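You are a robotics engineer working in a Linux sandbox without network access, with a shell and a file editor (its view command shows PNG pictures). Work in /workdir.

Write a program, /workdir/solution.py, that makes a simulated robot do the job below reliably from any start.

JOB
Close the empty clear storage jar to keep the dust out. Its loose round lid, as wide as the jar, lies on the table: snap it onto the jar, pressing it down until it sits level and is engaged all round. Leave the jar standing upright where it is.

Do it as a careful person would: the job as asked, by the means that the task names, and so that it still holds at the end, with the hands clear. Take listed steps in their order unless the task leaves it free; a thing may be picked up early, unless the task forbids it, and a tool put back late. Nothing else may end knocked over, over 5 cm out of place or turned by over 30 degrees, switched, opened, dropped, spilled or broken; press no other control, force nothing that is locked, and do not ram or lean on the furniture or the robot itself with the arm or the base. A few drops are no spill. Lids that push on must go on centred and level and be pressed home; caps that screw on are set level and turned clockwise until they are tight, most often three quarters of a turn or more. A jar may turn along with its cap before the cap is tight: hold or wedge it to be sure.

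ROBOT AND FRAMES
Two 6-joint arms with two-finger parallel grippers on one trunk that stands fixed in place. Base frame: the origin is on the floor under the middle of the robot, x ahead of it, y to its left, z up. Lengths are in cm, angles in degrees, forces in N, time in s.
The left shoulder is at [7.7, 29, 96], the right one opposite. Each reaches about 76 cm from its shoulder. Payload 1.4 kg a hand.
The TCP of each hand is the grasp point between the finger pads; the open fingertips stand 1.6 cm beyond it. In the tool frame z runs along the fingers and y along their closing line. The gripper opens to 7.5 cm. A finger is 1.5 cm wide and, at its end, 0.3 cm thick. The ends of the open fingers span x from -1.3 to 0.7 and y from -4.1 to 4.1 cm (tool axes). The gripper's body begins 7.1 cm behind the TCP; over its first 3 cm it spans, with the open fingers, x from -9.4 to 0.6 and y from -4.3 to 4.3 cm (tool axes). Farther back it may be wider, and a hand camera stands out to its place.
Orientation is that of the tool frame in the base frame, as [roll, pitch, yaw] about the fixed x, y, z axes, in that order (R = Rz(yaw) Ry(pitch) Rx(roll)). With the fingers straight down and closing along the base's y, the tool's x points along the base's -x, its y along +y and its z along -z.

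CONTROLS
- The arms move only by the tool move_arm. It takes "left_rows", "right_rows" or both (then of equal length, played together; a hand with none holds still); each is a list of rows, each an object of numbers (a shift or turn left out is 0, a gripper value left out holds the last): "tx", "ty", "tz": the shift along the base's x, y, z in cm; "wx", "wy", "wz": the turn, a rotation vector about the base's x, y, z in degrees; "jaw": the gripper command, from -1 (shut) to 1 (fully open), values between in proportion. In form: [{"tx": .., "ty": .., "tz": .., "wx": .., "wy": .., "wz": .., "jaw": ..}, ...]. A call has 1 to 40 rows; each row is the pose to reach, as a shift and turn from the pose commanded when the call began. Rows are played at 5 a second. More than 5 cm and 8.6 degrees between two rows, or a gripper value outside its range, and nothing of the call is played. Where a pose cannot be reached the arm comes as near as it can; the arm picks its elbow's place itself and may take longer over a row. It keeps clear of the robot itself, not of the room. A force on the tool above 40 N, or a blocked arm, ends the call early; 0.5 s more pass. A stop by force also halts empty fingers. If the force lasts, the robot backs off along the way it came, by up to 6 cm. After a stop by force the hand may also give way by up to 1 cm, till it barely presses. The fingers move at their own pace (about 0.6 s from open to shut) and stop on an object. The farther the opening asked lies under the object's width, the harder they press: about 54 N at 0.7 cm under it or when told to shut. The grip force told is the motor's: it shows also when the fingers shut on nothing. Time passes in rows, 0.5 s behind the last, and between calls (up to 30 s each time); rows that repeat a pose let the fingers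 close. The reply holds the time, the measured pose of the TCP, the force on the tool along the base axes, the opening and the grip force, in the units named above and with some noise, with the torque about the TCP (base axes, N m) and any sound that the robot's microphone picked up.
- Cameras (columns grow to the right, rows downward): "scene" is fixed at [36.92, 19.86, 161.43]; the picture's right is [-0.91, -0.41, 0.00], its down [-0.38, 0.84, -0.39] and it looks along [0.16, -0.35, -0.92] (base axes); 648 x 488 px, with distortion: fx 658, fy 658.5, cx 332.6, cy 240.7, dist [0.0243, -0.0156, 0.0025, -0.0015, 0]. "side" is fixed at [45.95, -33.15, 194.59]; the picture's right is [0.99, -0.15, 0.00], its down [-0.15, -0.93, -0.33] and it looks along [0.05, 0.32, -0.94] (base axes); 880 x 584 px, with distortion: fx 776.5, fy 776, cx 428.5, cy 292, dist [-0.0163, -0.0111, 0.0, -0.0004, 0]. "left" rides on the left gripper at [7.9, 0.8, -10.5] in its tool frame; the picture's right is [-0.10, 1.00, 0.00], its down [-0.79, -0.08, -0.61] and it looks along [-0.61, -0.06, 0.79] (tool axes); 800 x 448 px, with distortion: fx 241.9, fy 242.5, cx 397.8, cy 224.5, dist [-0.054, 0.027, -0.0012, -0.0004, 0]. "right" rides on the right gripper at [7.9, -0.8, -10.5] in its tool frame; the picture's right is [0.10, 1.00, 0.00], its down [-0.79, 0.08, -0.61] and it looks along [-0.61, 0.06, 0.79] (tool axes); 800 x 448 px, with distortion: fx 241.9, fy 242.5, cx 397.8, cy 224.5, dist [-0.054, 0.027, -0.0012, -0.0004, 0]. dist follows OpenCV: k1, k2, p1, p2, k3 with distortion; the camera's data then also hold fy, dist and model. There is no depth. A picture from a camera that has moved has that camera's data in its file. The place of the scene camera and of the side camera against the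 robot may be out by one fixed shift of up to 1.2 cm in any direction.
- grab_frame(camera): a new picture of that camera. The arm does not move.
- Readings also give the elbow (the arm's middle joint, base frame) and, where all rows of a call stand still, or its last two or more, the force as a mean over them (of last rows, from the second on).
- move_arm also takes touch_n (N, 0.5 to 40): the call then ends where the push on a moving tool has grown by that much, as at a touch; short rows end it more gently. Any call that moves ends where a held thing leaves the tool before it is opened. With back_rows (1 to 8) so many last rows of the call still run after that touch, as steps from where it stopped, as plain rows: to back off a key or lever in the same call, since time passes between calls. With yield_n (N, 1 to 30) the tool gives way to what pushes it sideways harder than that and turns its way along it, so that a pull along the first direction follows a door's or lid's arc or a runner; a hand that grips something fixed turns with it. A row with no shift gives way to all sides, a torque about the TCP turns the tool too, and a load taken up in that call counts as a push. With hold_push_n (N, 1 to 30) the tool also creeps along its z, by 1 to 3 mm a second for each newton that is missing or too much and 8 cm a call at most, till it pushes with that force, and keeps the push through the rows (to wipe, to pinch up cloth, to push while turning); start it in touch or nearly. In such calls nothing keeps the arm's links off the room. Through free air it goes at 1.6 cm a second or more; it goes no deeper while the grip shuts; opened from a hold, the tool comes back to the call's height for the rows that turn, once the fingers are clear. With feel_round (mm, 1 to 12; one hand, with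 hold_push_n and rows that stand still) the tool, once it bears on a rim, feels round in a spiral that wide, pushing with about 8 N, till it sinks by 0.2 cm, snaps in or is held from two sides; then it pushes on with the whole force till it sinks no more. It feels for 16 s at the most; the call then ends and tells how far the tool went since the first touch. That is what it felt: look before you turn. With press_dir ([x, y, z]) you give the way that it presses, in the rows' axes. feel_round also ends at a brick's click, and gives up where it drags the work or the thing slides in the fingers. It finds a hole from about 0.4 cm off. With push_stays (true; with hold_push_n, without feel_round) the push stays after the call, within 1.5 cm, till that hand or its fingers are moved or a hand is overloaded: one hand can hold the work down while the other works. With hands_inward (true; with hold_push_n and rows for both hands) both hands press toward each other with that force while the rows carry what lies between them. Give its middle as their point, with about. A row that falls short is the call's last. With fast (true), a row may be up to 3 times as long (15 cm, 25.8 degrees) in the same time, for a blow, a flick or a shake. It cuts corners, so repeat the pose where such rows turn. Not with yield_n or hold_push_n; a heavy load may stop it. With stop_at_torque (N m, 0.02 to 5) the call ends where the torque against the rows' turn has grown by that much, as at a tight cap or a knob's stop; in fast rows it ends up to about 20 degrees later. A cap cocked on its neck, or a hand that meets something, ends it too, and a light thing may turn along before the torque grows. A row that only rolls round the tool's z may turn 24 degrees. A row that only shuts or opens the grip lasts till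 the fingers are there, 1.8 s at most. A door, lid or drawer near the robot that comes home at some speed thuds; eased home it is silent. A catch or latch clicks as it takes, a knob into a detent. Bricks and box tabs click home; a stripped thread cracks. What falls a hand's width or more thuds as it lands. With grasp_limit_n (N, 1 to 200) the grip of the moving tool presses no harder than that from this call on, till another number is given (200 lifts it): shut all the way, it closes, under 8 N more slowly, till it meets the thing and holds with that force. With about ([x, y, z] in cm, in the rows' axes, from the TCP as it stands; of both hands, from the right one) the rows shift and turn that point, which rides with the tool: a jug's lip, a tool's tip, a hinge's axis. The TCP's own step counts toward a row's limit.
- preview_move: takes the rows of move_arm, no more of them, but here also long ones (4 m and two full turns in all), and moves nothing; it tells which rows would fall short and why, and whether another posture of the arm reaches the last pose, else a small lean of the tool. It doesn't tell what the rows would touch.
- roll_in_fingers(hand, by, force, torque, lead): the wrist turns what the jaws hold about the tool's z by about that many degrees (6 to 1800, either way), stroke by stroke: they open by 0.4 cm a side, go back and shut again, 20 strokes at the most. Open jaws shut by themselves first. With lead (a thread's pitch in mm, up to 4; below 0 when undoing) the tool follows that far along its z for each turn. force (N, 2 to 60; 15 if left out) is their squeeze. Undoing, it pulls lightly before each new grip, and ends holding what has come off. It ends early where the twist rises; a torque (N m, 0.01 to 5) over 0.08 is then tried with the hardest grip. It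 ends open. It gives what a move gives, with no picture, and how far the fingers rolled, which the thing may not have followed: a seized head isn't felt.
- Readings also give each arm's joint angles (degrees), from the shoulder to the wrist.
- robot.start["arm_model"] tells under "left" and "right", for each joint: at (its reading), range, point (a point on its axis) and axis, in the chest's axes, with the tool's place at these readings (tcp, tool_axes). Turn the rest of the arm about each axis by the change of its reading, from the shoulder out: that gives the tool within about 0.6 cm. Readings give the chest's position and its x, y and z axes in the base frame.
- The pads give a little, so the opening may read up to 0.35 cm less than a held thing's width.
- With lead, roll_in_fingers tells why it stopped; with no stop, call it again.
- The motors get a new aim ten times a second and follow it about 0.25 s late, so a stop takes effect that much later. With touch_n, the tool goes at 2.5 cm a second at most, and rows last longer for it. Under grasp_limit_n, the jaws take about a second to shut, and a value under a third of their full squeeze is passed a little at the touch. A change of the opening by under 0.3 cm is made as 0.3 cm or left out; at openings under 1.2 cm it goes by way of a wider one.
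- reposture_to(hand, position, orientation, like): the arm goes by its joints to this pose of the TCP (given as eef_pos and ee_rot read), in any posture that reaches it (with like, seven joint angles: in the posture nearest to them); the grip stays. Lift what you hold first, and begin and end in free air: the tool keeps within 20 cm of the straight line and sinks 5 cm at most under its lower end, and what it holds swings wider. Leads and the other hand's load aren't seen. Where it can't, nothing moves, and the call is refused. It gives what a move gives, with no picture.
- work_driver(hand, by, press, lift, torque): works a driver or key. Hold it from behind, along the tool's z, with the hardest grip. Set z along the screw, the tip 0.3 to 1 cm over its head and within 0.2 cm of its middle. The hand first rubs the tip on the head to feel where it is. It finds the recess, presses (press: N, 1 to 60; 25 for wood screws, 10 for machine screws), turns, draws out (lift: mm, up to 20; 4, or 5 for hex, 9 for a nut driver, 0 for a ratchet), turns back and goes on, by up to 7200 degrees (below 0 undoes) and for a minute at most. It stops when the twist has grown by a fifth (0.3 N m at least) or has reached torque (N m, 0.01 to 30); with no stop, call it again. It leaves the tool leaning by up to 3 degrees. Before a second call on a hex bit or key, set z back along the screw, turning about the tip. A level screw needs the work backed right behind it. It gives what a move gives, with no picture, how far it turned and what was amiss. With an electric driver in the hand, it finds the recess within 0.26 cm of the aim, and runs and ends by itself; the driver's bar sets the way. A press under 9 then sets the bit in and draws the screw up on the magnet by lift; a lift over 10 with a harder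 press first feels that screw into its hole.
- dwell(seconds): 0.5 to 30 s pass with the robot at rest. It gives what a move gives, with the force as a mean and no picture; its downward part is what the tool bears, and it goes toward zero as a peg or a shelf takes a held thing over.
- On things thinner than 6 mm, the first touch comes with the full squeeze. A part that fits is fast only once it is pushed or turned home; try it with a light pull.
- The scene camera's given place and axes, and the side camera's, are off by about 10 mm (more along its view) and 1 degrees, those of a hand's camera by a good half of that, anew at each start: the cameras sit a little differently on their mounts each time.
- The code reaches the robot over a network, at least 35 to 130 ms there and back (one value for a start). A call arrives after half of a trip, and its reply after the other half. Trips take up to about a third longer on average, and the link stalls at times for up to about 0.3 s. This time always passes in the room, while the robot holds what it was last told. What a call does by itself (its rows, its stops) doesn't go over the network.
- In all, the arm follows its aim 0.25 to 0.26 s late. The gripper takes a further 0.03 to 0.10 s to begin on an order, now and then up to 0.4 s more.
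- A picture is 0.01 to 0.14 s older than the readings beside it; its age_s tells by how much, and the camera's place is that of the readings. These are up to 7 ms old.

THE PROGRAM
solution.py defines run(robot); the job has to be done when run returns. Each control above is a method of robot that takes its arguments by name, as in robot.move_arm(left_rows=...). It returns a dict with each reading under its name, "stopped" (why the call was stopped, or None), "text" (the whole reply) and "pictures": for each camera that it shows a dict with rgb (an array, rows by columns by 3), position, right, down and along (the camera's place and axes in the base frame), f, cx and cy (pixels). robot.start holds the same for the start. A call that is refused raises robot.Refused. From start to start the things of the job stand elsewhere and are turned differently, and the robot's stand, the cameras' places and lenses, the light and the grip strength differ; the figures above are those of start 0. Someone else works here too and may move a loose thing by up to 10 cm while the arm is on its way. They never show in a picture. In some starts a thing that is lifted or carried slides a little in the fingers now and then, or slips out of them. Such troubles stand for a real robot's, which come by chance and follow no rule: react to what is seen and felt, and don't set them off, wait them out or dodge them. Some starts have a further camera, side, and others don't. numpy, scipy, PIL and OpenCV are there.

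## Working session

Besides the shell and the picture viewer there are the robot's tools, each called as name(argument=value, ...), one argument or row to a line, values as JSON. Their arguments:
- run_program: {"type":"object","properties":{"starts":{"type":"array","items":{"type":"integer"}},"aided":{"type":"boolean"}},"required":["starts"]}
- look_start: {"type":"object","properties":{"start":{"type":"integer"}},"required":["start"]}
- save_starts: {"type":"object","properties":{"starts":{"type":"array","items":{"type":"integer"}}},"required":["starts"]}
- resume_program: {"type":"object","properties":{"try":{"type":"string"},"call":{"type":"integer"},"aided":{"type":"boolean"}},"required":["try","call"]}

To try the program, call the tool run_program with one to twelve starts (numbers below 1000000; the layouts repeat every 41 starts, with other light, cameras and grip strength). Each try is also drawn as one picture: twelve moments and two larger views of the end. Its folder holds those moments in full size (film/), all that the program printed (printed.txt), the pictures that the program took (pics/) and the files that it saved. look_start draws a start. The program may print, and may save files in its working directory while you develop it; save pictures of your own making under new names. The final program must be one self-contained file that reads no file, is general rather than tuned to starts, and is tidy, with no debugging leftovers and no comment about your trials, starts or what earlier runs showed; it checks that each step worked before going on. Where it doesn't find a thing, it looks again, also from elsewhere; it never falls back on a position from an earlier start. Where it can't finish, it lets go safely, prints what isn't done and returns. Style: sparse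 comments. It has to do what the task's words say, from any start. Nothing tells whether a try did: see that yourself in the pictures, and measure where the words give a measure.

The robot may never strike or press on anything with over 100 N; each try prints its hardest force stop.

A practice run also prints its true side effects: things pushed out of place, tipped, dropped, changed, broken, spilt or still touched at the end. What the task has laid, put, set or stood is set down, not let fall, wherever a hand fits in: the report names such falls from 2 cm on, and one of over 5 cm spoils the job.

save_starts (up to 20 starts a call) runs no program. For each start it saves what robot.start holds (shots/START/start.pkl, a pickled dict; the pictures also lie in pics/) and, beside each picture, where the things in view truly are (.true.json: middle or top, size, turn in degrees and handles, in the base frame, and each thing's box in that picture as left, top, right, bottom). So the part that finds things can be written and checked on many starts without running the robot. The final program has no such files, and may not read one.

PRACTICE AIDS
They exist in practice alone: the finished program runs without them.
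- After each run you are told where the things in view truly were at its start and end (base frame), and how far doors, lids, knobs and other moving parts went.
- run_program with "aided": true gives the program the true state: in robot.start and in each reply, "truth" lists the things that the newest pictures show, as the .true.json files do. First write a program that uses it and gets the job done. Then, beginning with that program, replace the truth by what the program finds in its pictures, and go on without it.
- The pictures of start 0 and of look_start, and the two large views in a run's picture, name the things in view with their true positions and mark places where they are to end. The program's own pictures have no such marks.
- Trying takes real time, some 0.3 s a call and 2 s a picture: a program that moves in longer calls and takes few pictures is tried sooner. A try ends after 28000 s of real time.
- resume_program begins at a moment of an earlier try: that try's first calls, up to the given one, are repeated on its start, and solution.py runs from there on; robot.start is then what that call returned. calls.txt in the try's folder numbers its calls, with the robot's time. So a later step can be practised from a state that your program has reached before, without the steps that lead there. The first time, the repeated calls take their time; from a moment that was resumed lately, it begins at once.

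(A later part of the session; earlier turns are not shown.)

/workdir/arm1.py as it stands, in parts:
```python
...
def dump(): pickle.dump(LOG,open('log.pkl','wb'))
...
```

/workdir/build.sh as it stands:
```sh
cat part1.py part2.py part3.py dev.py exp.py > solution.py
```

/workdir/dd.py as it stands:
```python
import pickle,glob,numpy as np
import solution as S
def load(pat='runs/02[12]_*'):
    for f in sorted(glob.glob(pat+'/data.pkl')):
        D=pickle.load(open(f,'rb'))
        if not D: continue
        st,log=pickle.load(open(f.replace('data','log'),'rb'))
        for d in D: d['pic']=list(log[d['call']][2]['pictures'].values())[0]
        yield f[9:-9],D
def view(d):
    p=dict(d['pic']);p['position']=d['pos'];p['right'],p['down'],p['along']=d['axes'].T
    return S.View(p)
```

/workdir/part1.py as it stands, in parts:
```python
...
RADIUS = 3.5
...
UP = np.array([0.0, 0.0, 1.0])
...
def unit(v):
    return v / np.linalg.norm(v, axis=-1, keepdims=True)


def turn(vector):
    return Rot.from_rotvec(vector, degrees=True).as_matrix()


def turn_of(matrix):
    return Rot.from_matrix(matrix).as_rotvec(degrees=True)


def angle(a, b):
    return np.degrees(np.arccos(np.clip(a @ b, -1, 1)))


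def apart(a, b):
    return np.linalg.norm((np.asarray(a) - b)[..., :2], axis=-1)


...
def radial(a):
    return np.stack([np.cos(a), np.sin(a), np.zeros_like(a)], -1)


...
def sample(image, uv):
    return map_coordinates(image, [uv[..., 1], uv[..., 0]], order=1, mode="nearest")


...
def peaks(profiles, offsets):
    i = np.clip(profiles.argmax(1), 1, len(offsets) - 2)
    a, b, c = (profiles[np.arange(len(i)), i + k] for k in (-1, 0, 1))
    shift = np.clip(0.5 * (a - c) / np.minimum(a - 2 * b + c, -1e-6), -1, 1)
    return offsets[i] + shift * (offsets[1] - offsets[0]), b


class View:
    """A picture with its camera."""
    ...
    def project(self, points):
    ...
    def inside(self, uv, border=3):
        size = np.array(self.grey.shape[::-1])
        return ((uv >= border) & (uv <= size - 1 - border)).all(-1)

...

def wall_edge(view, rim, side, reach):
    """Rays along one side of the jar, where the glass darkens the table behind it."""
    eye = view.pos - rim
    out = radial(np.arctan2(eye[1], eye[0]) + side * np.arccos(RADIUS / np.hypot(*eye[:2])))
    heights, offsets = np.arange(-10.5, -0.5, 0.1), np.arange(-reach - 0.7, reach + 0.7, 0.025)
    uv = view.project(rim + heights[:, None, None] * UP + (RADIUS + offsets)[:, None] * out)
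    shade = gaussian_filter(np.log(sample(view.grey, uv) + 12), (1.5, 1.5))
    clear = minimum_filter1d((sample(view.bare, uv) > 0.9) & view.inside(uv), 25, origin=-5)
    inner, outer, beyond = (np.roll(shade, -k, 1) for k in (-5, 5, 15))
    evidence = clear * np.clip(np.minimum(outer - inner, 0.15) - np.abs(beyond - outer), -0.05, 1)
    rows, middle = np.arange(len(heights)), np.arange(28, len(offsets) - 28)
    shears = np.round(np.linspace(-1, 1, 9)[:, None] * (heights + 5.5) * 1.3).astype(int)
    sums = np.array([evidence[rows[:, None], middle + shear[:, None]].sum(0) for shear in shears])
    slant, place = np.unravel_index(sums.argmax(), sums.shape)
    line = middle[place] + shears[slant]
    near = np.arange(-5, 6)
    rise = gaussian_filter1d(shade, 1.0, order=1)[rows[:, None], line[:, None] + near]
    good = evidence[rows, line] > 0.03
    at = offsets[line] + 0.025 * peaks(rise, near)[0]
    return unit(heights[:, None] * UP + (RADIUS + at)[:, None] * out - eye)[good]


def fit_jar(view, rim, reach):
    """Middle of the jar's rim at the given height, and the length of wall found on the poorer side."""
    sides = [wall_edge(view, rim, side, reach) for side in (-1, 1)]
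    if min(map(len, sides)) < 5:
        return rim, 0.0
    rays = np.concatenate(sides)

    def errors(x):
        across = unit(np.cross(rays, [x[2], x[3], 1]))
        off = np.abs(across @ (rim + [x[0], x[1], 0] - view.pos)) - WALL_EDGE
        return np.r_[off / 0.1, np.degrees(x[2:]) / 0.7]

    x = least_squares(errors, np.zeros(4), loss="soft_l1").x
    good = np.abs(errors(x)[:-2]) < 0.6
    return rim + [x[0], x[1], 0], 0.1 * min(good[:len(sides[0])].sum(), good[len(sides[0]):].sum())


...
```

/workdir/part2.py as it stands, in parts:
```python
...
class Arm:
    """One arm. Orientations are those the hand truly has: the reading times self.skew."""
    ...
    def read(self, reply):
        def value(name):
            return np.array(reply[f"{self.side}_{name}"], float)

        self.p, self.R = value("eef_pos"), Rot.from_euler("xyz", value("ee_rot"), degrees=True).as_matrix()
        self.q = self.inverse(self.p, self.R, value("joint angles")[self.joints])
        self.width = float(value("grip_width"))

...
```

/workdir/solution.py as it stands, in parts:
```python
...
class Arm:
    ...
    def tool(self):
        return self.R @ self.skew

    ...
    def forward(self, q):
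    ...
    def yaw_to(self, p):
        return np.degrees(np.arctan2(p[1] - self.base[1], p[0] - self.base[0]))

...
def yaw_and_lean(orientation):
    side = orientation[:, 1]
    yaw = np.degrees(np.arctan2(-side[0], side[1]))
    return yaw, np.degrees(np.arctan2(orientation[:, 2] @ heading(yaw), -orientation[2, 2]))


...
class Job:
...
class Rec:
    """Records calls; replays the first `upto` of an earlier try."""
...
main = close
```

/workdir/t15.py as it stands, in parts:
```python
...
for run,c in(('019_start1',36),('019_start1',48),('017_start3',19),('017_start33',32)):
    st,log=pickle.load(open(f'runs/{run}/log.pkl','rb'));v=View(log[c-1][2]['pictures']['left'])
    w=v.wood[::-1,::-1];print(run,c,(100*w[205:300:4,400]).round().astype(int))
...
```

View /workdir/m.png

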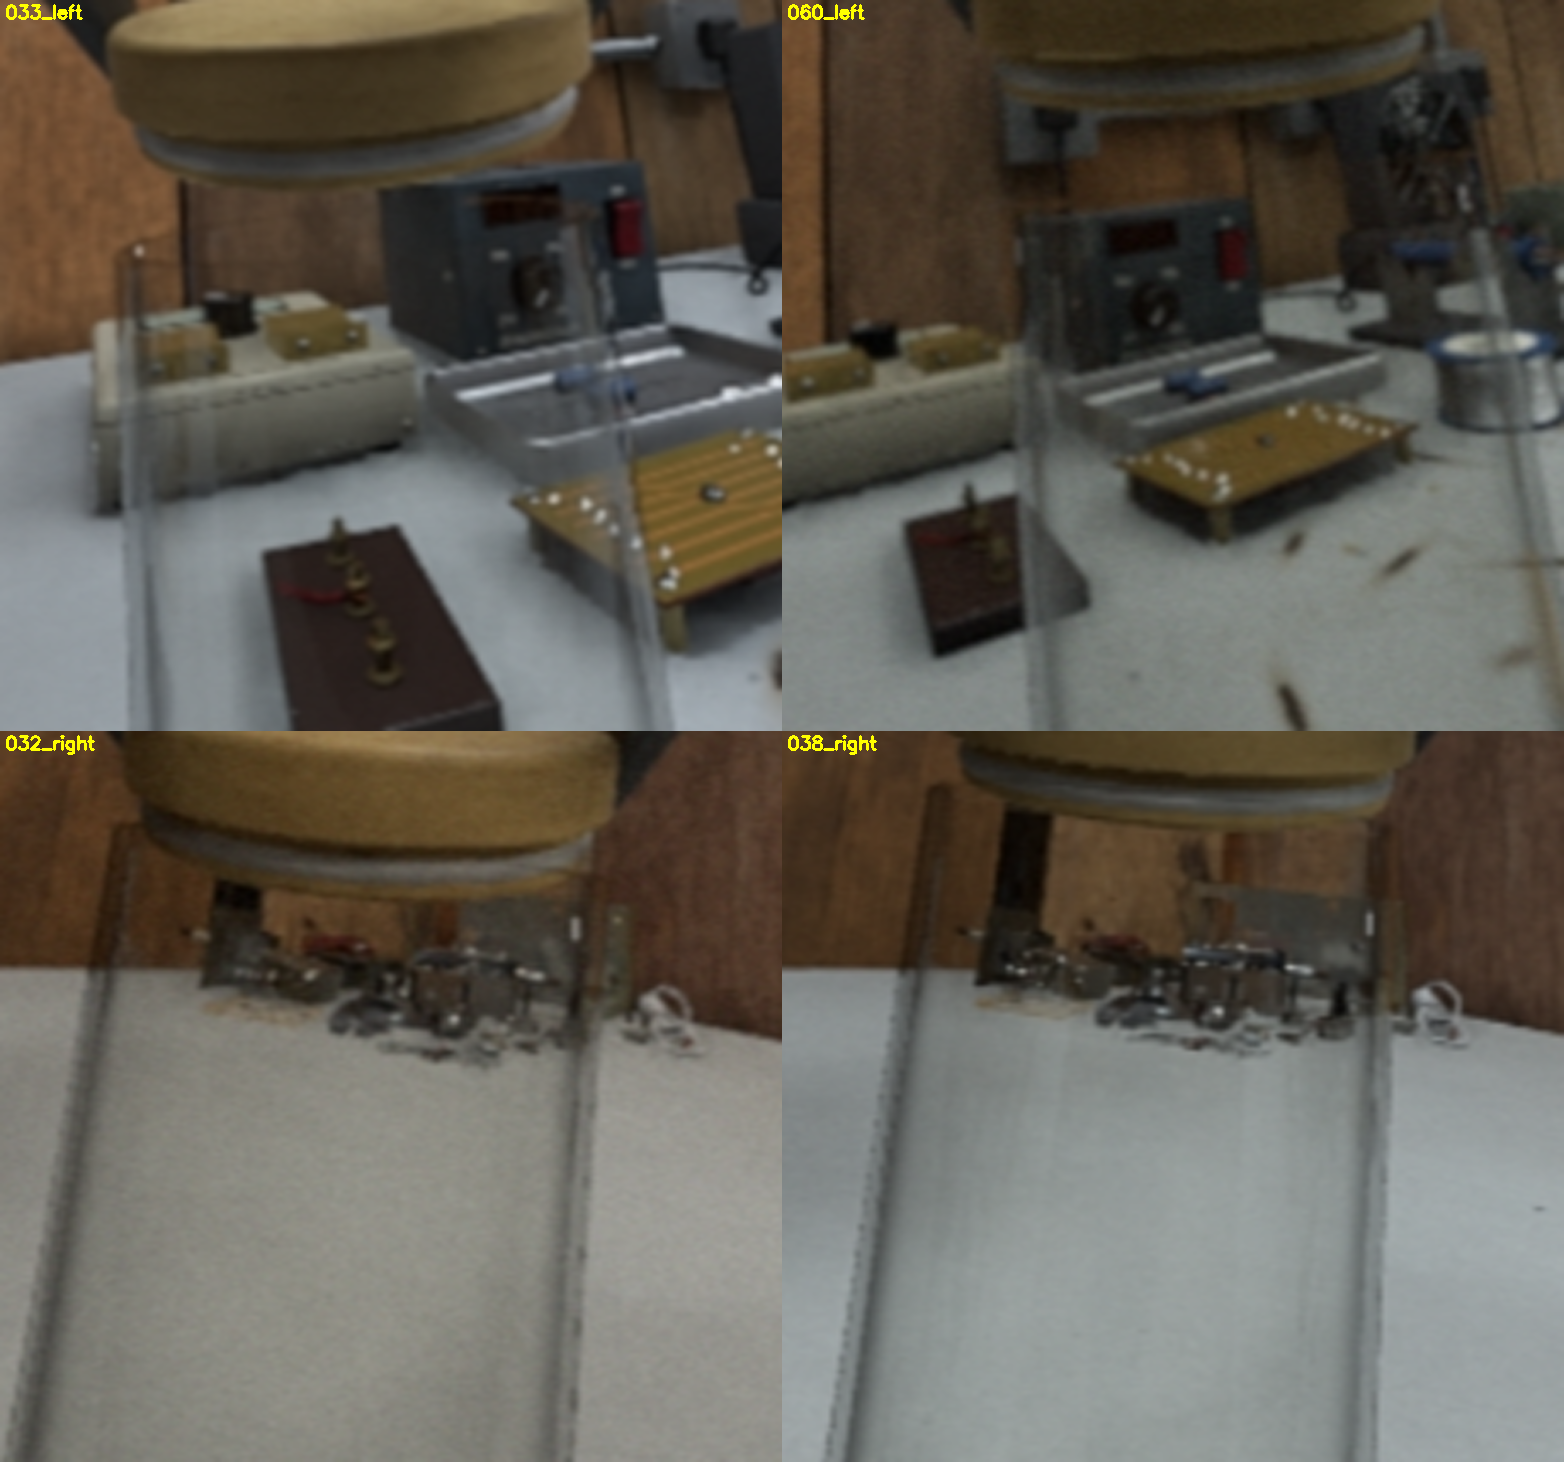

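```bash
cd /workdir && cat > mk_jars.py <<'EOF'
# collects (view, prior, true rim) of jar looks from logged runs by replaying their own solution.py
import sys,pickle,types,glob,importlib.util,os,numpy as np
out=pickle.load(open('jars.pkl','rb')) if os.path.exists('jars.pkl') else {}
for run in sys.argv[1:]:
    run=run.rstrip('/').split('/')[-1]
    spec=importlib.util.spec_from_file_location('m',f'runs/{run}/solution.py');S=importlib.util.module_from_spec(spec);spec.loader.exec_module(S)
    st,log=pickle.load(open(f'runs/{run}/log.pkl','rb'))
    S.REC=S.Rec(types.SimpleNamespace(),run,len(log));D=[];last={}
    fj=S.fit_jar
    def fit(view,rim,*a,**k):
        last.update(view=view,prior=rim.copy(),args=a);return fj(view,rim,*a,**k)
    S.fit_jar=fit
    def check(job,arm,rim):
        t=S.REC.truth
        if 'jar' in t and 'lid' in t and arm.lid:
            true=arm.p+arm.tool@(arm.lid[0]-0.89*arm.lid[1])-(np.array(t['lid']['centre'])-t['jar']['centre']-5.75*S.UP)
            v=last['view'];pic=dict(list(S.REC.log[-1][2]['pictures'].values())[0]);pic['position']=v.pos;pic['right'],pic['down'],pic['along']=v.axes.T
            D.append(dict(pic=pic,prior=last['prior'],rim=true,yaw=arm.yaw_to(true),lid=(arm.p+arm.tool@arm.lid[0],arm.tool@arm.lid[1]),lean=S.yaw_and_lean(arm.tool)[1],reach=last['args'][0]))
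    S.check=check
    try: S.main(S.REC)
    except Exception as e: print(run,'END',repr(e)[:80])
    out[run]=D;print(run,len(D))
pickle.dump(out,open('jars.pkl','wb'))
EOF
python mk_jars.py runs/023_* 2>&1 | grep -v Setback | grep -v snapped; python - <<'EOF'
from dd import *
for n,D in load(): print(n,[(d['tag']) for d in D], D[0].keys())
EOF
```

```text
023_start16 22
023_start21 3
023_start30 5
023_start31 3
023_start33 4
023_start36 3
023_start39 23
023_start7 7
start11 ['far', 'mid', 'near', 'close', 'close', 'held', 'open', 'check', 'shut', 'pressed'] dict_keys(['tag', 'call', 'pos', 'axes', 'rim', 'top', 'normal', 'truth', 'yaw', 'prior', 'pic'])
start22 ['far', 'mid', 'near', 'close', 'close', 'held', 'open', 'check', 'shut', 'pressed'] dict_keys(['tag', 'call', 'pos', 'axes', 'rim', 'top', 'normal', 'truth', 'yaw', 'prior', 'pic'])
start33 ['far', 'mid', 'near', 'close', 'close', 'held', 'open', 'check', 'shut', 'pressed'] dict_keys(['tag', 'call', 'pos', 'axes', 'rim', 'top', 'normal', 'truth', 'yaw', 'prior', 'pic'])
start8 ['far', 'mid', 'near', 'close', 'close', 'held', 'open', 'check', 'shut', 'pressed'] dict_keys(['tag', 'call', 'pos', 'axes', 'rim', 'top', 'normal', 'truth', 'yaw', 'prior', 'pic'])
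start10 ['far', 'mid', 'near', 'close', 'close', 'held', 'open', 'check', 'shut', 'pressed'] dict_keys(['tag', 'call', 'pos', 'axes', 'rim', 'top', 'normal', 'truth', 'yaw', 'prior', 'pic'])
start13 ['far', 'mid', 'near', 'close', 'close', 'held', 'open', 'check', 'shut', 'pressed'] dict_keys(['tag', 'call', 'pos', 'axes', 'rim', 'top', 'normal', 'truth', 'yaw', 'prior', 'pic'])
start15 ['far', 'mid', 'near', 'close', 'close', 'held', 'open', 'check', 'shut', 'pressed'] dict_keys(['tag', 'call', 'pos', 'axes', 'rim', 'top', 'normal', 'truth', 'yaw', 'prior', 'pic'])
start17 ['far', 'mid', 'near', 'close', 'close', 'held', 'open', 'check', 'shut', 'pressed'] dict_keys(['tag', 'call', 'pos', 'axes', 'rim', 'top', 'normal', 'truth', 'yaw', 'prior', 'pic'])
start18 ['far', 'mid', 'near', 'close', 'close', 'held', 'open', 'check', 'shut', 'pressed'] dict_keys(['tag', 'call', 'pos', 'axes', 'rim', 'top', 'normal', 'truth', 'yaw', 'prior', 'pic'])
start23 ['far', 'mid', 'near', 'close', 'close', 'held', 'open', 'check', 'shut', 'pressed'] dict_keys(['tag', 'call', 'pos', 'axes', 'rim', 'top', 'normal', 'truth', 'yaw', 'prior', 'pic'])
start24 ['far', 'mid', 'near', 'close', 'close', 'held', 'open', 'check', 'shut', 'pressed'] dict_keys(['tag', 'call', 'pos', 'axes', 'rim', 'top', 'normal', 'truth', 'yaw', 'prior', 'pic'])
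start26 ['far', 'mid', 'near', 'close', 'close', 'held', 'open', 'check', 'shut', 'pressed'] dict_keys(['tag', 'call', 'pos', 'axes', 'rim', 'top', 'normal', 'truth', 'yaw', 'prior', 'pic'])
start31 ['far', 'mid', 'near', 'close', 'close', 'held', 'open', 'check', 'shut', 'pressed'] dict_keys(['tag', 'call', 'pos', 'axes', 'rim', 'top', 'normal', 'truth', 'yaw', 'prior', 'pic'])
start38 ['far', 'mid', 'near', 'close', 'close', 'held', 'open', 'check', 'shut', 'pressed'] dict_keys(['tag', 'call', 'pos', 'axes', 'rim', 'top', 'normal', 'truth', 'yaw', 'prior', 'pic'])
start4 ['far', 'mid', 'near', 'close', 'close', 'held', 'open', 'check', 'shut', 'pressed'] dict_keys(['tag', 'call', 'pos', 'axes', 'rim', 'top', 'normal', 'truth', 'yaw', 'prior', 'pic'])
```

```bash
cd /workdir && cat > e1.py <<'EOF'
from dd import *
import cv2
out=pickle.load(open('jars.pkl','rb'))
for n,D in load():
    L=[]
    for d,reach in zip(D[1:5],(1.5,.8,.6,.6)):
        pic=dict(d['pic']);pic['position']=d['pos'];pic['right'],pic['down'],pic['along']=d['axes'].T
        L.append(dict(pic=pic,prior=d['prior'],rim=d['rim'],yaw=d['yaw'],lid=(d['top'],d['normal']),lean=0,reach=reach))
    out['022_'+n]=L
pickle.dump(out,open('jars.pkl','wb'))
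EOF
python e1.py; cat > e2.py <<'EOF'
import pickle,cv2,sys,numpy as np,solution as S
J=pickle.load(open('jars.pkl','rb'))
k=int(sys.argv[1]);ims=[]
for name,D in J.items():
    d=D[min(k,len(D)-1)];v=S.View(d['pic']);rim=d['rim'];e=v.pos-rim
    f=np.arctan2(e[1],e[0]);sp=np.arccos(3.5/np.hypot(*e[:2]))
    row=[]
    for s in (1,-1):
        o=S.radial(np.array(f+s*sp));r=np.linspace(2.6,4.1,90)[::s];h=np.linspace(1.5,-5,390)
        P=rim+o*r[None,:,None]+S.UP*h[:,None,None];uv=v.project(P).astype(np.float32)
        im=cv2.remap(v.rgb/v.table,uv,None,cv2.INTER_CUBIC);im=np.clip(np.maximum(im,0)**0.7*230,0,255).astype(np.uint8)[...,::-1].copy()
        c=np.abs(r-3.5).argmin();im[:8,c]=(0,0,255);im[-8:,c]=(0,0,255);im[90,:6]=(0,0,255);im[90,-6:]=(0,0,255);row.append(im)
    im=np.hstack(row+[np.zeros((390,5,3),np.uint8)]);cv2.putText(im,f"{name[9:]} z{e[2]:.1f}",(5,380),0,0.5,(0,0,255),1);ims.append(im)
while len(ims)%8: ims.append(0*ims[0])
cv2.imwrite('m.png',np.vstack([np.hstack(ims[i:i+8]) for i in range(0,len(ims),8)]))
EOF
python e2.py 1
```

```text
(no output)
```

View /workdir/m.png

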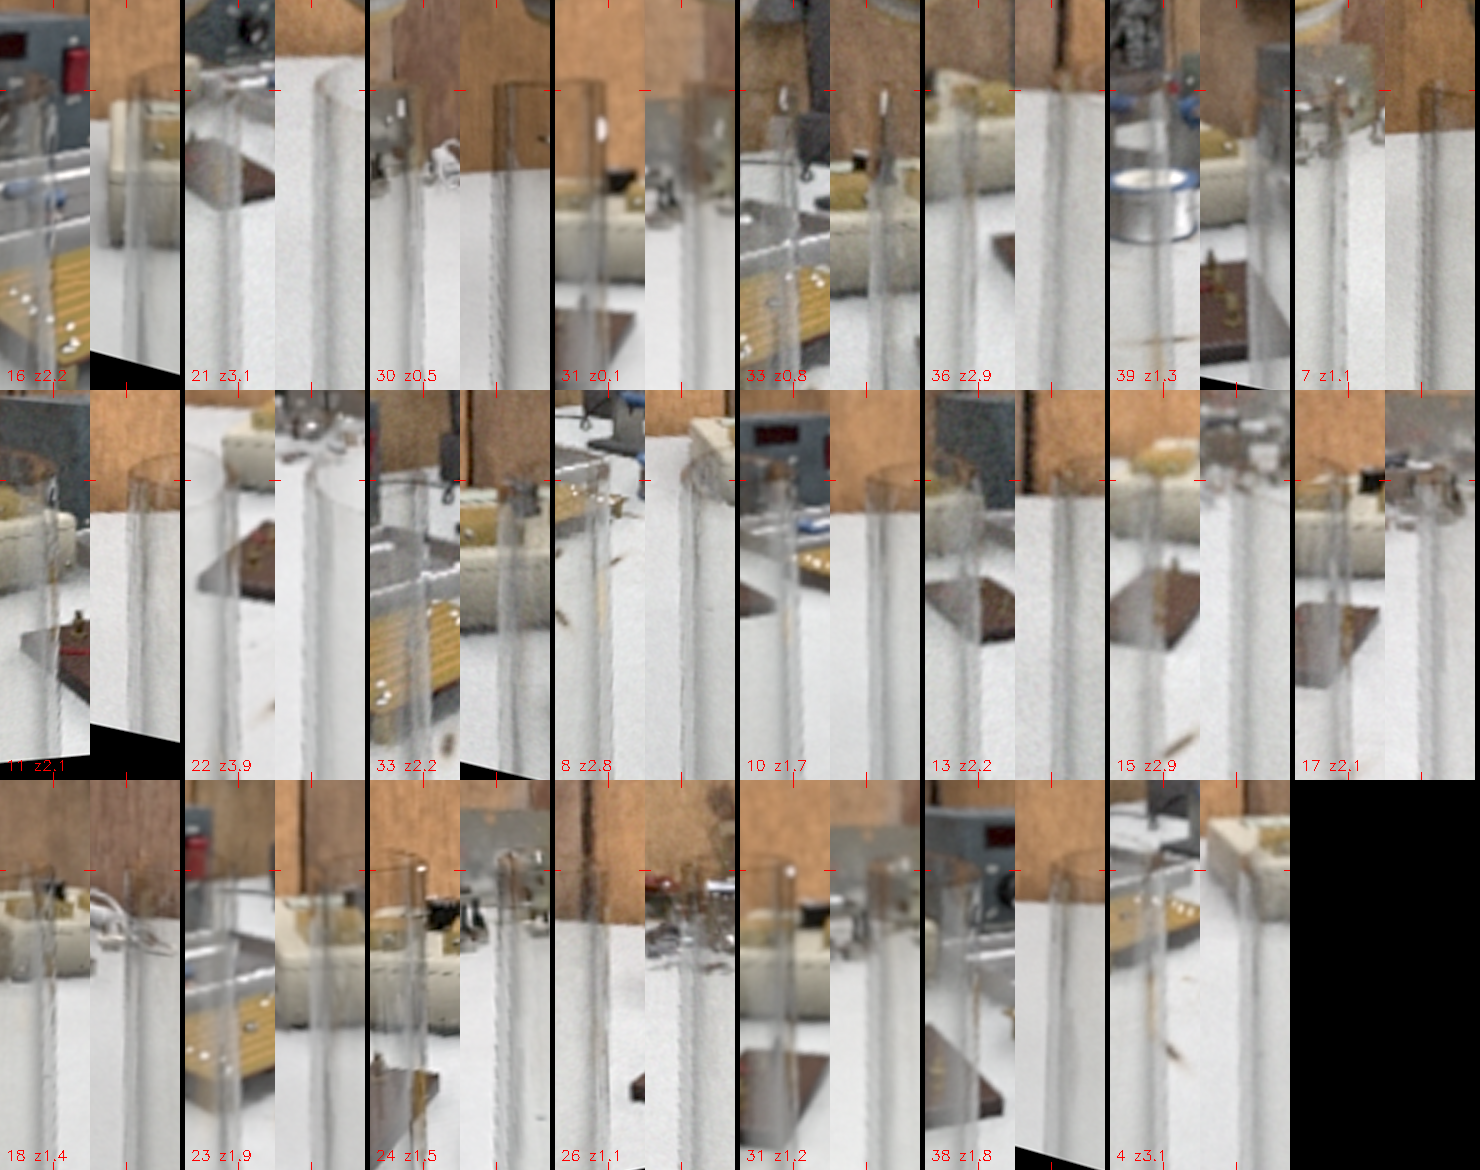

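```bash
cd /workdir && cat > mk_kin.py <<'EOF'
# collects (q, read pose, skew, estimated lid centre, true lid centre) by replaying logged runs
import sys,pickle,types,glob,importlib.util,os,io,contextlib,numpy as np
out=pickle.load(open('kin.pkl','rb')) if os.path.exists('kin.pkl') else {}
for run in sys.argv[1:]:
    run=run.rstrip('/').split('/')[-1]
    spec=importlib.util.spec_from_file_location('m',f'runs/{run}/solution.py');S=importlib.util.module_from_spec(spec);spec.loader.exec_module(S)
    st,log=pickle.load(open(f'runs/{run}/log.pkl','rb'))
    S.REC=S.Rec(types.SimpleNamespace(),run,len(log));D=[]
    def rec(tag,arm,top,normal):
        t=S.REC.truth
        if 'lid' in t: D.append(dict(tag=tag,side=arm.side,q=arm.q.copy(),p=arm.p.copy(),R=arm.R.copy(),skew=arm.skew.copy(),J=arm.forward(arm.q)[2],local=arm.tool.T@(top-arm.p),normal=arm.tool.T@normal,true=np.array(t['lid']['centre']),tilt=t['lid']['tilt'],base=arm.base,call=len(S.REC.log)))
    a,b=S.Job.see_lid,S.Job.see_held_lid
    def see_lid(self,arm,*x,**k):
        top=a(self,arm,*x,**k);rec('table',arm,top,S.UP);return top
    def held(self,arm,*x,**k):
        r=b(self,arm,*x,**k);rec('held',arm,arm.p+arm.tool@arm.lid[0],arm.tool@arm.lid[1]);return r
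    S.Job.see_lid,S.Job.see_held_lid=see_lid,held
    try:
        with contextlib.redirect_stdout(io.StringIO()): S.main(S.REC)
    except Exception as e: print(run,'END',repr(e)[:80])
    out[run]=D;print(run,len(D),end='; ')
pickle.dump(out,open('kin.pkl','wb'))
EOF
mkdir -p tmpd && python mk_kin.py runs/023_* runs/022_* runs/021_* 2>&1 | tail -20; rm -f data.pkl
```

```text
023_start16 46; 023_start21 16; 023_start30 11; 023_start31 9; 023_start33 17; 023_start36 16; 023_start39 47; 023_start7 17; 022_start10 10; 022_start13 18; 022_start15 10; 022_start17 10; 022_start18 10; 022_start23 16; 022_start24 10; 022_start26 10; 022_start30 END Setback('the lid is not seen in the fingers')
022_start30 4; 022_start31 10; 022_start38 16; 022_start4 16; 021_start11 16; 021_start22 10; 021_start33 16; 021_start8 16; 
```

```bash
cd /workdir && cat > e3.py <<'EOF'
import pickle,numpy as np,solution as S,sys
K=pickle.load(open('kin.pkl','rb'))
for run in sys.argv[1:]:
    print(run)
    for d in K[run][:16]:
        tool=d['R']@d['skew'];yaw=np.degrees(np.arctan2(*(d['p']-d['base'])[1::-1]));Y=S.turn([0,0,-yaw])
        e=d['true']-(d['p']+tool@(d['local']-0.89*d['normal']))
        print(' ',d['side'][0],d['tag'][0],'q',np.round(d['q']).astype(int),'lean %.0f'%S.yaw_and_lean(tool)[1],'z %.0f'%d['p'][2],'skew',S.turn_of(d['skew']).round(1),'e',Y@e,'tilt %.1f %d'%(S.angle(tool@d['normal'],S.UP),d['tilt']))
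EOF
python e3.py 023_start7 023_start30 022_start10 023_start31 022_start18
```

```text
023_start7
  r t q [19 35 76 48 90  0] lean 16 z 91 skew [ 0.4  6.  -0.2] e [-0.99 -0.05  0.7 ] tilt 0.0 0
  r t q [19 47 89 -9 89  0] lean 48 z 82 skew [ 1.   5.  -0.8] e [-0.48 -0.7  -1.6 ] tilt 0.0 0
  r t q [19 53 84 -9 89  1] lean 47 z 80 skew [ 1.1  5.2 -1. ] e [-0.53 -0.81 -1.59] tilt 0.0 0
  r t q [19 55 81 -9 89  1] lean 47 z 79 skew [ 1.   5.5 -0.9] e [-0.46 -0.92 -1.6 ] tilt 0.0 0
  r h q [19 52 84 -8 89  1] lean 46 z 80 skew [ 1.   5.5 -0.9] e [-0.52 -0.83 -1.69] tilt 0.8 1
  r h q [38 25 91 11 88  1] lean 47 z 96 skew [ 1.   5.5 -0.9] e [-0.64 -1.26 -1.78] tilt 0.9 1
  r h q [39 50 56 22 89  1] lean 46 z 93 skew [ 1.   5.5 -0.9] e [-0.88 -1.48 -1.96] tilt 0.4 1
  r h q [ 39  49  76 -14  89   1] lean 63 z 91 skew [ 1.   5.5 -0.9] e [-0.4  -1.5  -2.57] tilt 16.6 16
  r h q [ 40  49  81 -19  89   0] lean 64 z 90 skew [ 1.   5.5 -0.9] e [-0.38 -1.33 -2.55] tilt 16.8 17
  r h q [39 60 43 27 89  1] lean 45 z 91 skew [ 1.   5.5 -0.9] e [-1.07 -1.38 -1.99] tilt 13.3 13
  r h q [40 37 65 40 92 -1] lean 33 z 96 skew [ 1.   5.5 -0.9] e [-1.06 -1.36 -1.23] tilt 0.4 0
  r h q [41 15 96 31 92 -1] lean 32 z 97 skew [ 1.   5.5 -0.9] e [-1.01 -1.29 -1.15] tilt 0.8 1
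  r h q [47 30 75 37 91 -1] lean 32 z 96 skew [ 1.   5.5 -0.9] e [-1.12 -1.54 -1.37] tilt 0.5 1
  r h q [40 56 40 39 92 -1] lean 39 z 93 skew [ 1.   5.5 -0.9] e [-1.12 -1.29 -1.76] tilt 6.2 5
  r h q [40 56 52 17 92  0] lean 50 z 91 skew [ 1.   5.5 -0.9] e [-0.88 -1.34 -2.2 ] tilt 16.9 16
  r h q [40 55 56 13 92  0] lean 50 z 91 skew [ 1.   5.5 -0.9] e [-0.78 -1.43 -2.09] tilt 17.8 17
023_start30
  r t q [27 29 86 44 93  7] lean 17 z 91 skew [ 2.5  4.7 -1. ] e [-0.78 -0.35  0.7 ] tilt 0.0 0
  r t q [ 25  42  98 -12  87   1] lean 47 z 82 skew [ 2.2  4.6 -0.7] e [-0.49 -0.29 -0.92] tilt 0.0 0
  r t q [ 25  49  94 -14  87   0] lean 46 z 79 skew [ 2.2  5.1 -0.7] e [-0.37 -0.33 -0.94] tilt 0.0 0
  r t q [ 25  51  92 -15  87   0] lean 46 z 78 skew [ 2.1  5.4 -0.6] e [-0.38 -0.4  -0.93] tilt 0.0 0
  r h q [ 25  48  95 -15  87   0] lean 47 z 80 skew [ 2.1  5.4 -0.6] e [-0.2  -0.42 -1.06] tilt 1.0 0
  r h q [42 22 97 10 87  0] lean 46 z 95 skew [ 2.1  5.4 -0.6] e [-0.42 -0.7  -1.14] tilt 0.9 1
  r h q [42 45 66 18 87  0] lean 46 z 93 skew [ 2.1  5.4 -0.6] e [-0.45 -0.86 -1.22] tilt 0.2 1
  r h q [ 42  46  83 -18  87   0] lean 63 z 90 skew [ 2.1  5.4 -0.6] e [-0.24 -0.63 -1.64] tilt 16.7 16
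  r h q [ 42  46  86 -21  88   0] lean 64 z 90 skew [ 2.1  5.4 -0.6] e [-0.18 -0.8  -1.52] tilt 17.2 17
  r h q [ 42  46  86 -22  88   0] lean 64 z 89 skew [ 2.1  5.4 -0.6] e [-0.19 -0.73 -1.61] tilt 17.7 17
  r h q [ 42  46  86 -22  88   0] lean 64 z 90 skew [ 2.1  5.4 -0.6] e [-0.27 -0.75 -1.56] tilt 17.4 17
022_start10
  l t q [42 56 39 64 98 20] lean 21 z 90 skew [-0.4  0.7  0.1] e [-0.47 -0.92  1.01] tilt 0.0 0
  l t q [36 61 56 17 90  0] lean 46 z 83 skew [-1.3 -0.3  1.1] e [-0.76  0.08  0.14] tilt 0.0 0
  l t q [37 71 48 14 88  1] lean 46 z 78 skew [-1.4  0.3  1.2] e [-0.74  0.23  0.11] tilt 0.0 0
  l t q [37 73 45 13 88  1] lean 48 z 78 skew [-1.4  0.5  1.2] e [-0.69  0.36  0.04] tilt 0.0 0
  l h q [37 70 50 13 88  1] lean 47 z 79 skew [-1.4  0.5  1.2] e [-0.55  0.11  0.01] tilt 0.6 1
  l h q [ 12 -13 134  11  89   0] lean 47 z 95 skew [-1.4  0.5  1.2] e [-0.44 -0.05  0.32] tilt 1.2 1
  l h q [ 12   8 123   1  88   1] lean 47 z 91 skew [-1.4  0.5  1.2] e [-0.58  0.05  0.27] tilt 0.6 0
  l h q [ 12  17 131 -34  88   1] lean 65 z 90 skew [-1.4  0.5  1.2] e [-0.63  0.07  0.19] tilt 17.8 18
  l h q [ 12  19 132 -37  88   1] lean 66 z 89 skew [-1.4  0.5  1.2] e [-0.6   0.01  0.19] tilt 18.2 18
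  l h q [ 12  19 132 -37  88   1] lean 66 z 89 skew [-1.4  0.5  1.2] e [-0.57  0.03  0.19] tilt 18.0 18
023_start31
  r t q [14 46 57 56 90  0] lean 22 z 91 skew [-1.6 -0.9  0.6] e [-0.93 -0.31  1.68] tilt 0.0 0
  r t q [14 58 66 10 92  0] lean 48 z 81 skew [-2.  -1.8  1.1] e [-0.92 -0.14  0.83] tilt 0.0 0
  r t q [14 68 54 13 92  0] lean 47 z 78 skew [-1.9 -1.8  1. ] e [-0.89 -0.17  0.83] tilt 0.0 0
  r t q [14 72 49 14 93  0] lean 46 z 77 skew [-1.9 -1.5  0.9] e [-0.87 -0.09  0.79] tilt 0.0 0
  r h q [14 68 55 12 92 -1] lean 46 z 78 skew [-1.9 -1.5  0.9] e [-0.79  0.01  0.63] tilt 0.3 0
  r h q [23 43 64 28 93  0] lean 46 z 94 skew [-1.9 -1.5  0.9] e [-0.7   0.3   0.63] tilt 0.4 0
  r h q [22 66 35 22 92 -1] lean 59 z 91 skew [-1.9 -1.5  0.9] e [-0.86  0.14  0.59] tilt 12.1 12
  r h q [22 71 38  6 93 -1] lean 67 z 88 skew [-1.9 -1.5  0.9] e [-0.95  0.23  0.69] tilt 21.4 20
  r h q [22 73 33  8 92 -1] lean 67 z 88 skew [-1.9 -1.5  0.9] e [-1.05  0.11  0.7 ] tilt 21.6 20
022_start18
  l t q [34 59 34 66 95 14] lean 20 z 90 skew [-0.6  1.6  0.3] e [-0.8   0.12  0.83] tilt 0.0 0
  l t q [31 62 58  9 89  0] lean 49 z 83 skew [-1.   1.3  0.6] e [-0.68  0.22 -0.28] tilt 0.0 0
  l t q [31 71 49  9 89  0] lean 49 z 78 skew [-0.9  1.6  0.5] e [-0.65  0.25 -0.33] tilt 0.0 0
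  l t q [31 74 46  9 89  0] lean 49 z 78 skew [-1.1  2.   0.7] e [-0.64  0.29 -0.41] tilt 0.0 0
  l h q [31 71 49 10 89  1] lean 48 z 79 skew [-1.1  2.   0.7] e [-0.49  0.26 -0.46] tilt 0.5 1
  l h q [  0   8 115   7  88   0] lean 48 z 95 skew [-1.1  2.   0.7] e [-0.53  0.05 -0.28] tilt 0.2 1
  l h q [ 1 27 95  8 89  0] lean 48 z 92 skew [-1.1  2.   0.7] e [-0.47  0.08 -0.25] tilt 0.5 0
  l h q [  1  33 104 -25  89   0] lean 65 z 91 skew [-1.1  2.   0.7] e [-0.46  0.13 -0.51] tilt 17.8 18
  l h q [  1  34 105 -27  89   1] lean 66 z 90 skew [-1.1  2.   0.7] e [-0.47  0.1  -0.48] tilt 17.9 18
  l h q [  1  34 105 -27  89   1] lean 66 z 90 skew [-1.1  2.   0.7] e [-0.5   0.11 -0.48] tilt 17.9 18
```

```bash
cd /workdir && cat > e4.py <<'EOF'
import pickle,numpy as np,solution as S,sys,types
K=pickle.load(open('kin.pkl','rb'))
st,_=pickle.load(open('runs/023_start7/log.pkl','rb'));arm=S.Arm(types.SimpleNamespace(start=st),'right',[]);print('wrist',arm.wrist,[arm.zero_turn.T@(p-arm.zero_tcp) for p in arm.points[3:]])
rows=[]
for run,D in K.items():
    ref=None
    for d in D:
        tool=d['R']@d['skew'];d['e']=d['true']-(d['p']+tool@(d['local']-0.89*d['normal']));d['lean']=S.yaw_and_lean(tool)[1]
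        if d['tag']=='table': ref=d
        elif ref is not None and d['side']==ref['side'] and d['p'][2]>86: rows.append((run,ref,d))
def feat(d):
    s=S.turn_of(d['skew']);J=d['J']
    return np.array([J[2,3]*s[1],J[2,2]*s[1],J[2,1]*s[1],J[2,3],J[2,2],J[2,1]])
X=np.array([np.r_[feat(d)-feat(r),1] for _,r,d in rows]);y=np.array([d['e'][2]-r['e'][2] for _,r,d in rows])
close=np.array([d['tilt']>10 for _,r,d in rows]);names=np.array([n for n,_,_ in rows])
w=np.array([1/np.sqrt((names==n).sum()) for n in names])
print('raw',y[close].mean(),y[close].std())
for cols in ([0,6],[0,3,6],[0,3,4,5,6],[0,1,2,6],range(7)):
    cols=list(cols);c=np.linalg.lstsq(X[:,cols]*w[:,None],y*w,rcond=None)[0];res=y-X[:,cols]@c
    print(cols,c.round(2),'rms',res.std().round(3),'close',res[close].std().round(3))
    if cols==[0,3,4,5,6] or cols==[0,6]: print('   ',' '.join(f"{n[9:]}:{y[close&(names==n)].mean():.2f}>{res[close&(names==n)].mean():.2f}" for n in dict.fromkeys(names) if (close&(names==n)).any()))
EOF
python e4.py
```

```text
wrist [ -4.42   0.   -24.04] [array([ -4.42,  -0.02, -24.04]), array([ -7.82,   1.99, -16.64]), array([ -4.4,  -0. , -13.1])]
raw -0.15015216934753903 0.2621319159669676
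[0, 6] [ 0.98 -0.01] rms 0.177 close 0.176
    16:-0.06>-0.02 21:-0.38>0.02 30:-0.65>-0.20 31:-0.13>-0.26 33:-0.45>-0.07 36:-0.06>0.26 39:0.15>0.04 7:-0.66>-0.46 10:0.16>0.21 13:0.06>0.09 15:-0.14>-0.16 17:-0.15>-0.07 18:-0.08>0.09 23:-0.13>-0.08 24:-0.38>-0.10 26:-0.46>-0.40 31:-0.10>-0.20 38:-0.25>-0.01 4:-0.32>0.12 11:0.00>0.10 22:-0.27>-0.06 33:-0.48>-0.07 8:0.09>0.26
[0, 3, 6] [0.82 1.27 0.04] rms 0.177 close 0.188
[0, 3, 4, 5, 6] [ 0.81 -0.64  1.63  0.49  0.02] rms 0.137 close 0.15
    16:-0.06>0.11 21:-0.38>-0.15 30:-0.65>-0.09 31:-0.13>-0.08 33:-0.45>0.00 36:-0.06>0.24 39:0.15>0.12 7:-0.66>-0.35 10:0.16>-0.09 13:0.06>0.09 15:-0.14>-0.09 17:-0.15>0.02 18:-0.08>-0.07 23:-0.13>0.04 24:-0.38>0.13 26:-0.46>-0.29 31:-0.10>-0.02 38:-0.25>0.07 4:-0.32>-0.02 11:0.00>0.18 22:-0.27>-0.02 33:-0.48>0.00 8:0.09>0.17
[0, 1, 2, 6] [ 0.49  0.35  0.19 -0.03] rms 0.147 close 0.147
[0, 1, 2, 3, 4, 5, 6] [0.49 0.3  0.01 0.26 0.72 0.52 0.02] rms 0.13 close 0.143
```

```bash
cd /workdir && cat > e5.py <<'EOF'
import pickle,cv2,sys,numpy as np,solution as S
from scipy.ndimage import gaussian_filter
J=pickle.load(open('jars.pkl','rb'))
A=[]
for name,D in J.items():
  for d in D[:4]:
    v=S.View(d['pic']);rim=d['rim']
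    r,L=S.fit_jar(v,rim,0.5)
    if L>1.5: rim=r
    e=v.pos-rim;f=np.arctan2(e[1],e[0]);sp=np.arccos(3.5/np.hypot(*e[:2]))
    for s in (1,-1):
        o=S.radial(np.array(f+s*sp));r=np.arange(2.9,4.1,0.025);h=np.arange(-0.5,-10.5,-0.25)
        P=rim+o*r[None,:,None]+S.UP*h[:,None,None];uv=v.project(P)
        im=np.stack([S.sample(v.rgb[...,c],uv)/v.table[c] for c in range(3)],-1)
        for k in np.nonzero(v.inside(uv).all(1))[0]:
            A.append((h[k],np.degrees(np.arctan2(h[k]-e[2],np.hypot(*e[:2]))),im[k]))
h=np.array([a[0] for a in A]);el=np.array([a[1] for a in A]);I=np.array([a[2] for a in A])
outer=I[:,31:35].mean(1);beyond=I[:,40:44].mean(1);inner=I[:,18:22].mean(1)
flat=np.abs(outer-beyond).max(1)<0.05
for lo,hi in ((-8,5),(-14,-8),(-20,-14),(-30,-20),(-60,-30)):
    m=flat&(el>lo)&(el<=hi);x=outer[m];y=inner[m];out=f'el {lo}..{hi} n={m.sum()}'
    for c in range(3):
        k=np.polyfit(x[:,c],y[:,c],1);out+=f' | a={1-k[0]:.2f} g={k[1]/(1-k[0]):.2f} sd={np.std(y[:,c]-np.polyval(k,x[:,c])):.3f}'
    print(out)
g=outer.mean(1)
for lo,hi in ((0,.3),(.3,.45),(.45,.6),(.6,.8),(.8,1.3)):
    m=flat&(g>lo)&(g<=hi)&(el<-10);print(lo,hi,m.sum(),np.round(100*(I[m].mean(2)-g[m,None]).mean(0)[::2]).astype(int))
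EOF
python e5.py
```

```text
el -8..5 n=151 | a=0.59 g=0.35 sd=0.119 | a=0.59 g=0.28 sd=0.120 | a=0.60 g=0.23 sd=0.126
el -14..-8 n=345 | a=0.61 g=0.48 sd=0.086 | a=0.59 g=0.46 sd=0.090 | a=0.57 g=0.44 sd=0.093
el -20..-14 n=559 | a=0.57 g=0.56 sd=0.064 | a=0.57 g=0.56 sd=0.068 | a=0.59 g=0.56 sd=0.075
el -30..-20 n=1484 | a=0.57 g=0.58 sd=0.057 | a=0.57 g=0.58 sd=0.060 | a=0.58 g=0.57 sd=0.065
el -60..-30 n=1511 | a=0.47 g=0.49 sd=0.051 | a=0.48 g=0.50 sd=0.051 | a=0.51 g=0.51 sd=0.054
0 0.3 113 [30 29 29 28 28 28 29 28 26 23 23 24 21 12  5  1  0  0  0  0  0  0  1  2]
0.3 0.45 92 [11 11 10  9  8  7  8  8  8  8  8  8  7  3  1  0  0  0  0  0  0  0  0  1]
0.45 0.6 108 [ 4  5  5  4  2  1 -1 -1  0  2  3  3  1  0  1  0  0  0  0  0  0  0  0 -1]
0.6 0.8 47 [ -8  -8  -9 -12 -14 -16 -16 -16 -15 -14 -13 -12  -8  -4  -1   0   0   0  -1  -1  -1   0   1   2]
0.8 1.3 3467 [-13 -14 -16 -19 -22 -26 -29 -31 -29 -25 -22 -20 -18 -11  -5  -1   0   0   0   0   0   0   0   0]
```

```bash
cd /workdir && cp part1.py part1_v2.py && cp part2.py part2_v2.py && cp part3.py part3_v2.py && python - <<'EOF'
s=open('part1.py').read()
a=s.index('def wall_edge');b=s.index('def fit_jar')
s=s[:a]+'''def wall_edge(view, rim, side, reach):
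    """Rays along one side of the jar. Seen edge-on, the glass turns whatever is behind it toward grey."""
    eye = view.pos - rim
    out = radial(np.arctan2(eye[1], eye[0]) + side * np.arccos(RADIUS / np.hypot(*eye[:2])))
    heights, offsets = np.arange(-10.5, -0.5, 0.1), np.arange(-reach - 0.7, reach + 0.7, 0.025)
    uv = view.project(rim + heights[:, None, None] * UP + (RADIUS + offsets)[:, None] * out)
    strip = np.stack([sample(view.rgb[..., c], uv) for c in range(3)], -1) / view.table / np.sqrt(3)
    strip = gaussian_filter(strip, (1.5, 1.5, 0))
    inner, outer, beyond = (np.roll(strip, -k, 1) for k in (-5, 5, 13))
    steepness = (eye[2] - heights) / np.hypot(*eye[:2])
    grey = np.interp(steepness, [0, 0.3], [0.28, 0.56])[:, None, None] / np.sqrt(3)
    step, expected = inner - outer, 0.55 * (grey - outer)
    size, misfit, unrest = (np.linalg.norm(v, axis=2) for v in (step, step - expected, beyond - outer))
    evidence = view.inside(uv) * np.clip(np.minimum(size - misfit, 0.15) - unrest, -0.03, 1)
    rows, middle = np.arange(len(heights)), np.arange(28, len(offsets) - 28)
    shears = np.round(np.linspace(-1, 1, 9)[:, None] * (heights + 5.5) * 1.3).astype(int)
    sums = np.array([evidence[rows[:, None], middle + shear[:, None]].sum(0) for shear in shears])
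    slant, place = np.unravel_index(sums.argmax(), sums.shape)
    line, near = middle[place] + shears[slant], np.arange(-5, 6)
    rise = gaussian_filter1d(strip, 1.0, axis=1, order=1)[rows[:, None], line[:, None] + near]
    at = offsets[line] + 0.025 * peaks(-(rise * expected[rows, line, None]).sum(2), near)[0]
    return unit(heights[:, None] * UP + (RADIUS + at)[:, None] * out - eye)[evidence[rows, line] > 0.025]


'''+s[b:]
open('part1.py','w').write(s)
EOF
cat > e6.py <<'EOF'
import pickle,cv2,sys,numpy as np,importlib
S=importlib.import_module(sys.argv[1])
J=pickle.load(open('jars.pkl','rb'));rng=np.random.default_rng(0);E=[]
for name,D in J.items():
    out=name[9:].ljust(3)
    for i,d in enumerate(D[:6]):
        v=S.View(d['pic']);R=S.turn([0,0,-d['yaw']]);mid=v.pos[2]-d['rim'][2]>4.2 and S.apart(v.pos,d['rim'])>15
        reach=1.5 if mid else 0.8
        prior=d['rim']+R.T@(rng.uniform(-1,1,3)*[reach,.6*reach,.3])
        r,L=S.fit_jar(v,prior,reach);e=R@(r-d['rim'])
        out+=f" |{'m' if mid else 'c'}{e[0]:5.2f} {e[1]:5.2f} {L:.1f}";E.append((mid,e[0],e[1],L))
    if len(sys.argv)>2: print(out)
E=np.array(E)
for m in (1,0):
    x=E[E[:,0]==m];ok=x[:,3]>0.8;print('mid' if m else 'close',len(x),'weak',(~ok).sum(),'mean',x[ok,1:].mean(0).round(3),'sd',x[ok,1:3].std(0).round(3),'max',np.abs(x[ok,1:3]).max(0).round(2))
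EOF
python e6.py part1_v2; python e6.py part1 v
```

```text
mid 26 weak 0 mean [0.077 0.042 7.404] sd [0.085 0.149] max [0.26 0.33]
close 70 weak 9 mean [ 0.018 -0.023  3.411] sd [0.077 0.048] max [0.17 0.16]
16  |m 0.18 -0.03 5.7 |c 0.09  0.01 1.9 |c 0.13 -0.08 2.5 |m 0.21 -0.04 7.0 |c 0.11 -0.05 2.1 |c 0.12 -0.02 2.1
21  |m-0.04  0.07 10.0 |c 0.09 -0.04 5.1 |c 0.02 -0.04 5.3
30  |m 0.09 -0.01 8.6 |c 0.02 -0.02 3.8 |c 0.14 -0.02 4.5 |c 0.07  0.02 4.8 |c 0.11 -0.00 0.6
31  |m 0.14  0.06 4.0 |c 0.24  0.10 2.9 |c 0.17 -0.02 2.9
33  |m 0.30  0.00 5.3 |c 0.07 -0.05 3.3 |c 0.05 -0.11 3.9 |c-0.02 -0.03 3.6
36  |m-0.17  0.00 9.6 |c-0.07  0.04 4.1 |c-0.01  0.01 5.2
39  |m 0.23  0.25 6.2 |c 0.24 -0.20 2.3 |c 0.22 -0.16 3.0 |m 0.11  0.18 6.2 |c 0.41 -0.16 2.7 |c 0.26 -0.20 2.8
7   |m 0.14 -0.13 8.5 |c 0.15  0.03 4.9 |c 0.14  0.09 4.4 |m 0.05 -0.19 7.5 |c 0.11 -0.10 6.9 |c 0.17 -0.05 6.3
11  |m 0.06  0.29 8.5 |c 0.07 -0.04 1.6 |c-0.02 -0.12 1.8 |c-0.07 -0.10 2.5
22  |m-0.06  0.11 9.6 |c-0.17  0.05 5.0 |c-0.05 -0.00 5.3 |c-0.12 -0.00 4.7
33  |m 0.10  0.13 7.7 |c 0.02 -0.07 2.9 |c 0.03 -0.14 2.5 |c 0.05 -0.07 3.6
8   |m-0.03  0.33 9.7 |c 0.01 -0.01 4.9 |c-0.05 -0.04 4.3 |c 0.09  0.01 4.8
10  |m 0.06  0.29 9.7 |c-0.03 -0.05 3.9 |c 0.11 -0.09 4.1 |c 0.19 -0.06 4.0
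13  |m 0.18 -0.10 9.8 |c 0.12 -0.03 5.2 |c 0.19 -0.02 6.1 |c 0.03  0.01 5.8
15  |m-0.02 -0.03 8.4 |c-0.09  0.03 2.9 |c 0.01  0.06 5.0 |c 0.02  0.07 3.9
17  |m-0.01 -0.08 8.5 |c-0.02  0.02 3.5 |c-0.02  0.03 4.7 |c-0.04 -0.03 3.8
18  |m 0.07  0.11 10.0 |c-0.01 -0.03 4.4 |c-0.06 -0.05 4.6 |c-0.08 -0.05 4.9
23  |m-0.00  0.17 8.2 |c 0.13 -0.00 3.2 |c-0.06  0.10 5.1 |c 0.07 -0.06 4.1
24  |m 0.05 -0.18 8.6 |c 0.02 -0.04 3.7 |c-0.12  0.01 4.1 |c-0.03  0.00 4.6
26  |m 0.09  0.09 6.5 |c 0.07  0.02 4.1 |c-0.04  0.02 4.5 |c 0.07  0.01 4.4
31  |m-0.00  0.06 6.6 |c 0.07 -0.01 2.9 |c 0.05  0.03 3.8 |c 0.09  0.03 2.8
38  |m 0.11 -0.19 7.7 |c 0.01  0.01 2.4 |c-0.02  0.07 3.3 |c 0.01  0.02 4.2
4   |m 0.00  0.11 10.0 |c 0.12 -0.05 5.3 |c-0.05  0.03 5.4 |c 0.01 -0.05 5.2
mid 26 weak 0 mean [0.071 0.049 8.004] sd [0.101 0.145] max [0.3  0.33]
close 70 weak 1 mean [ 0.05  -0.024  3.987] sd [0.102 0.063] max [0.41 0.2 ]
```

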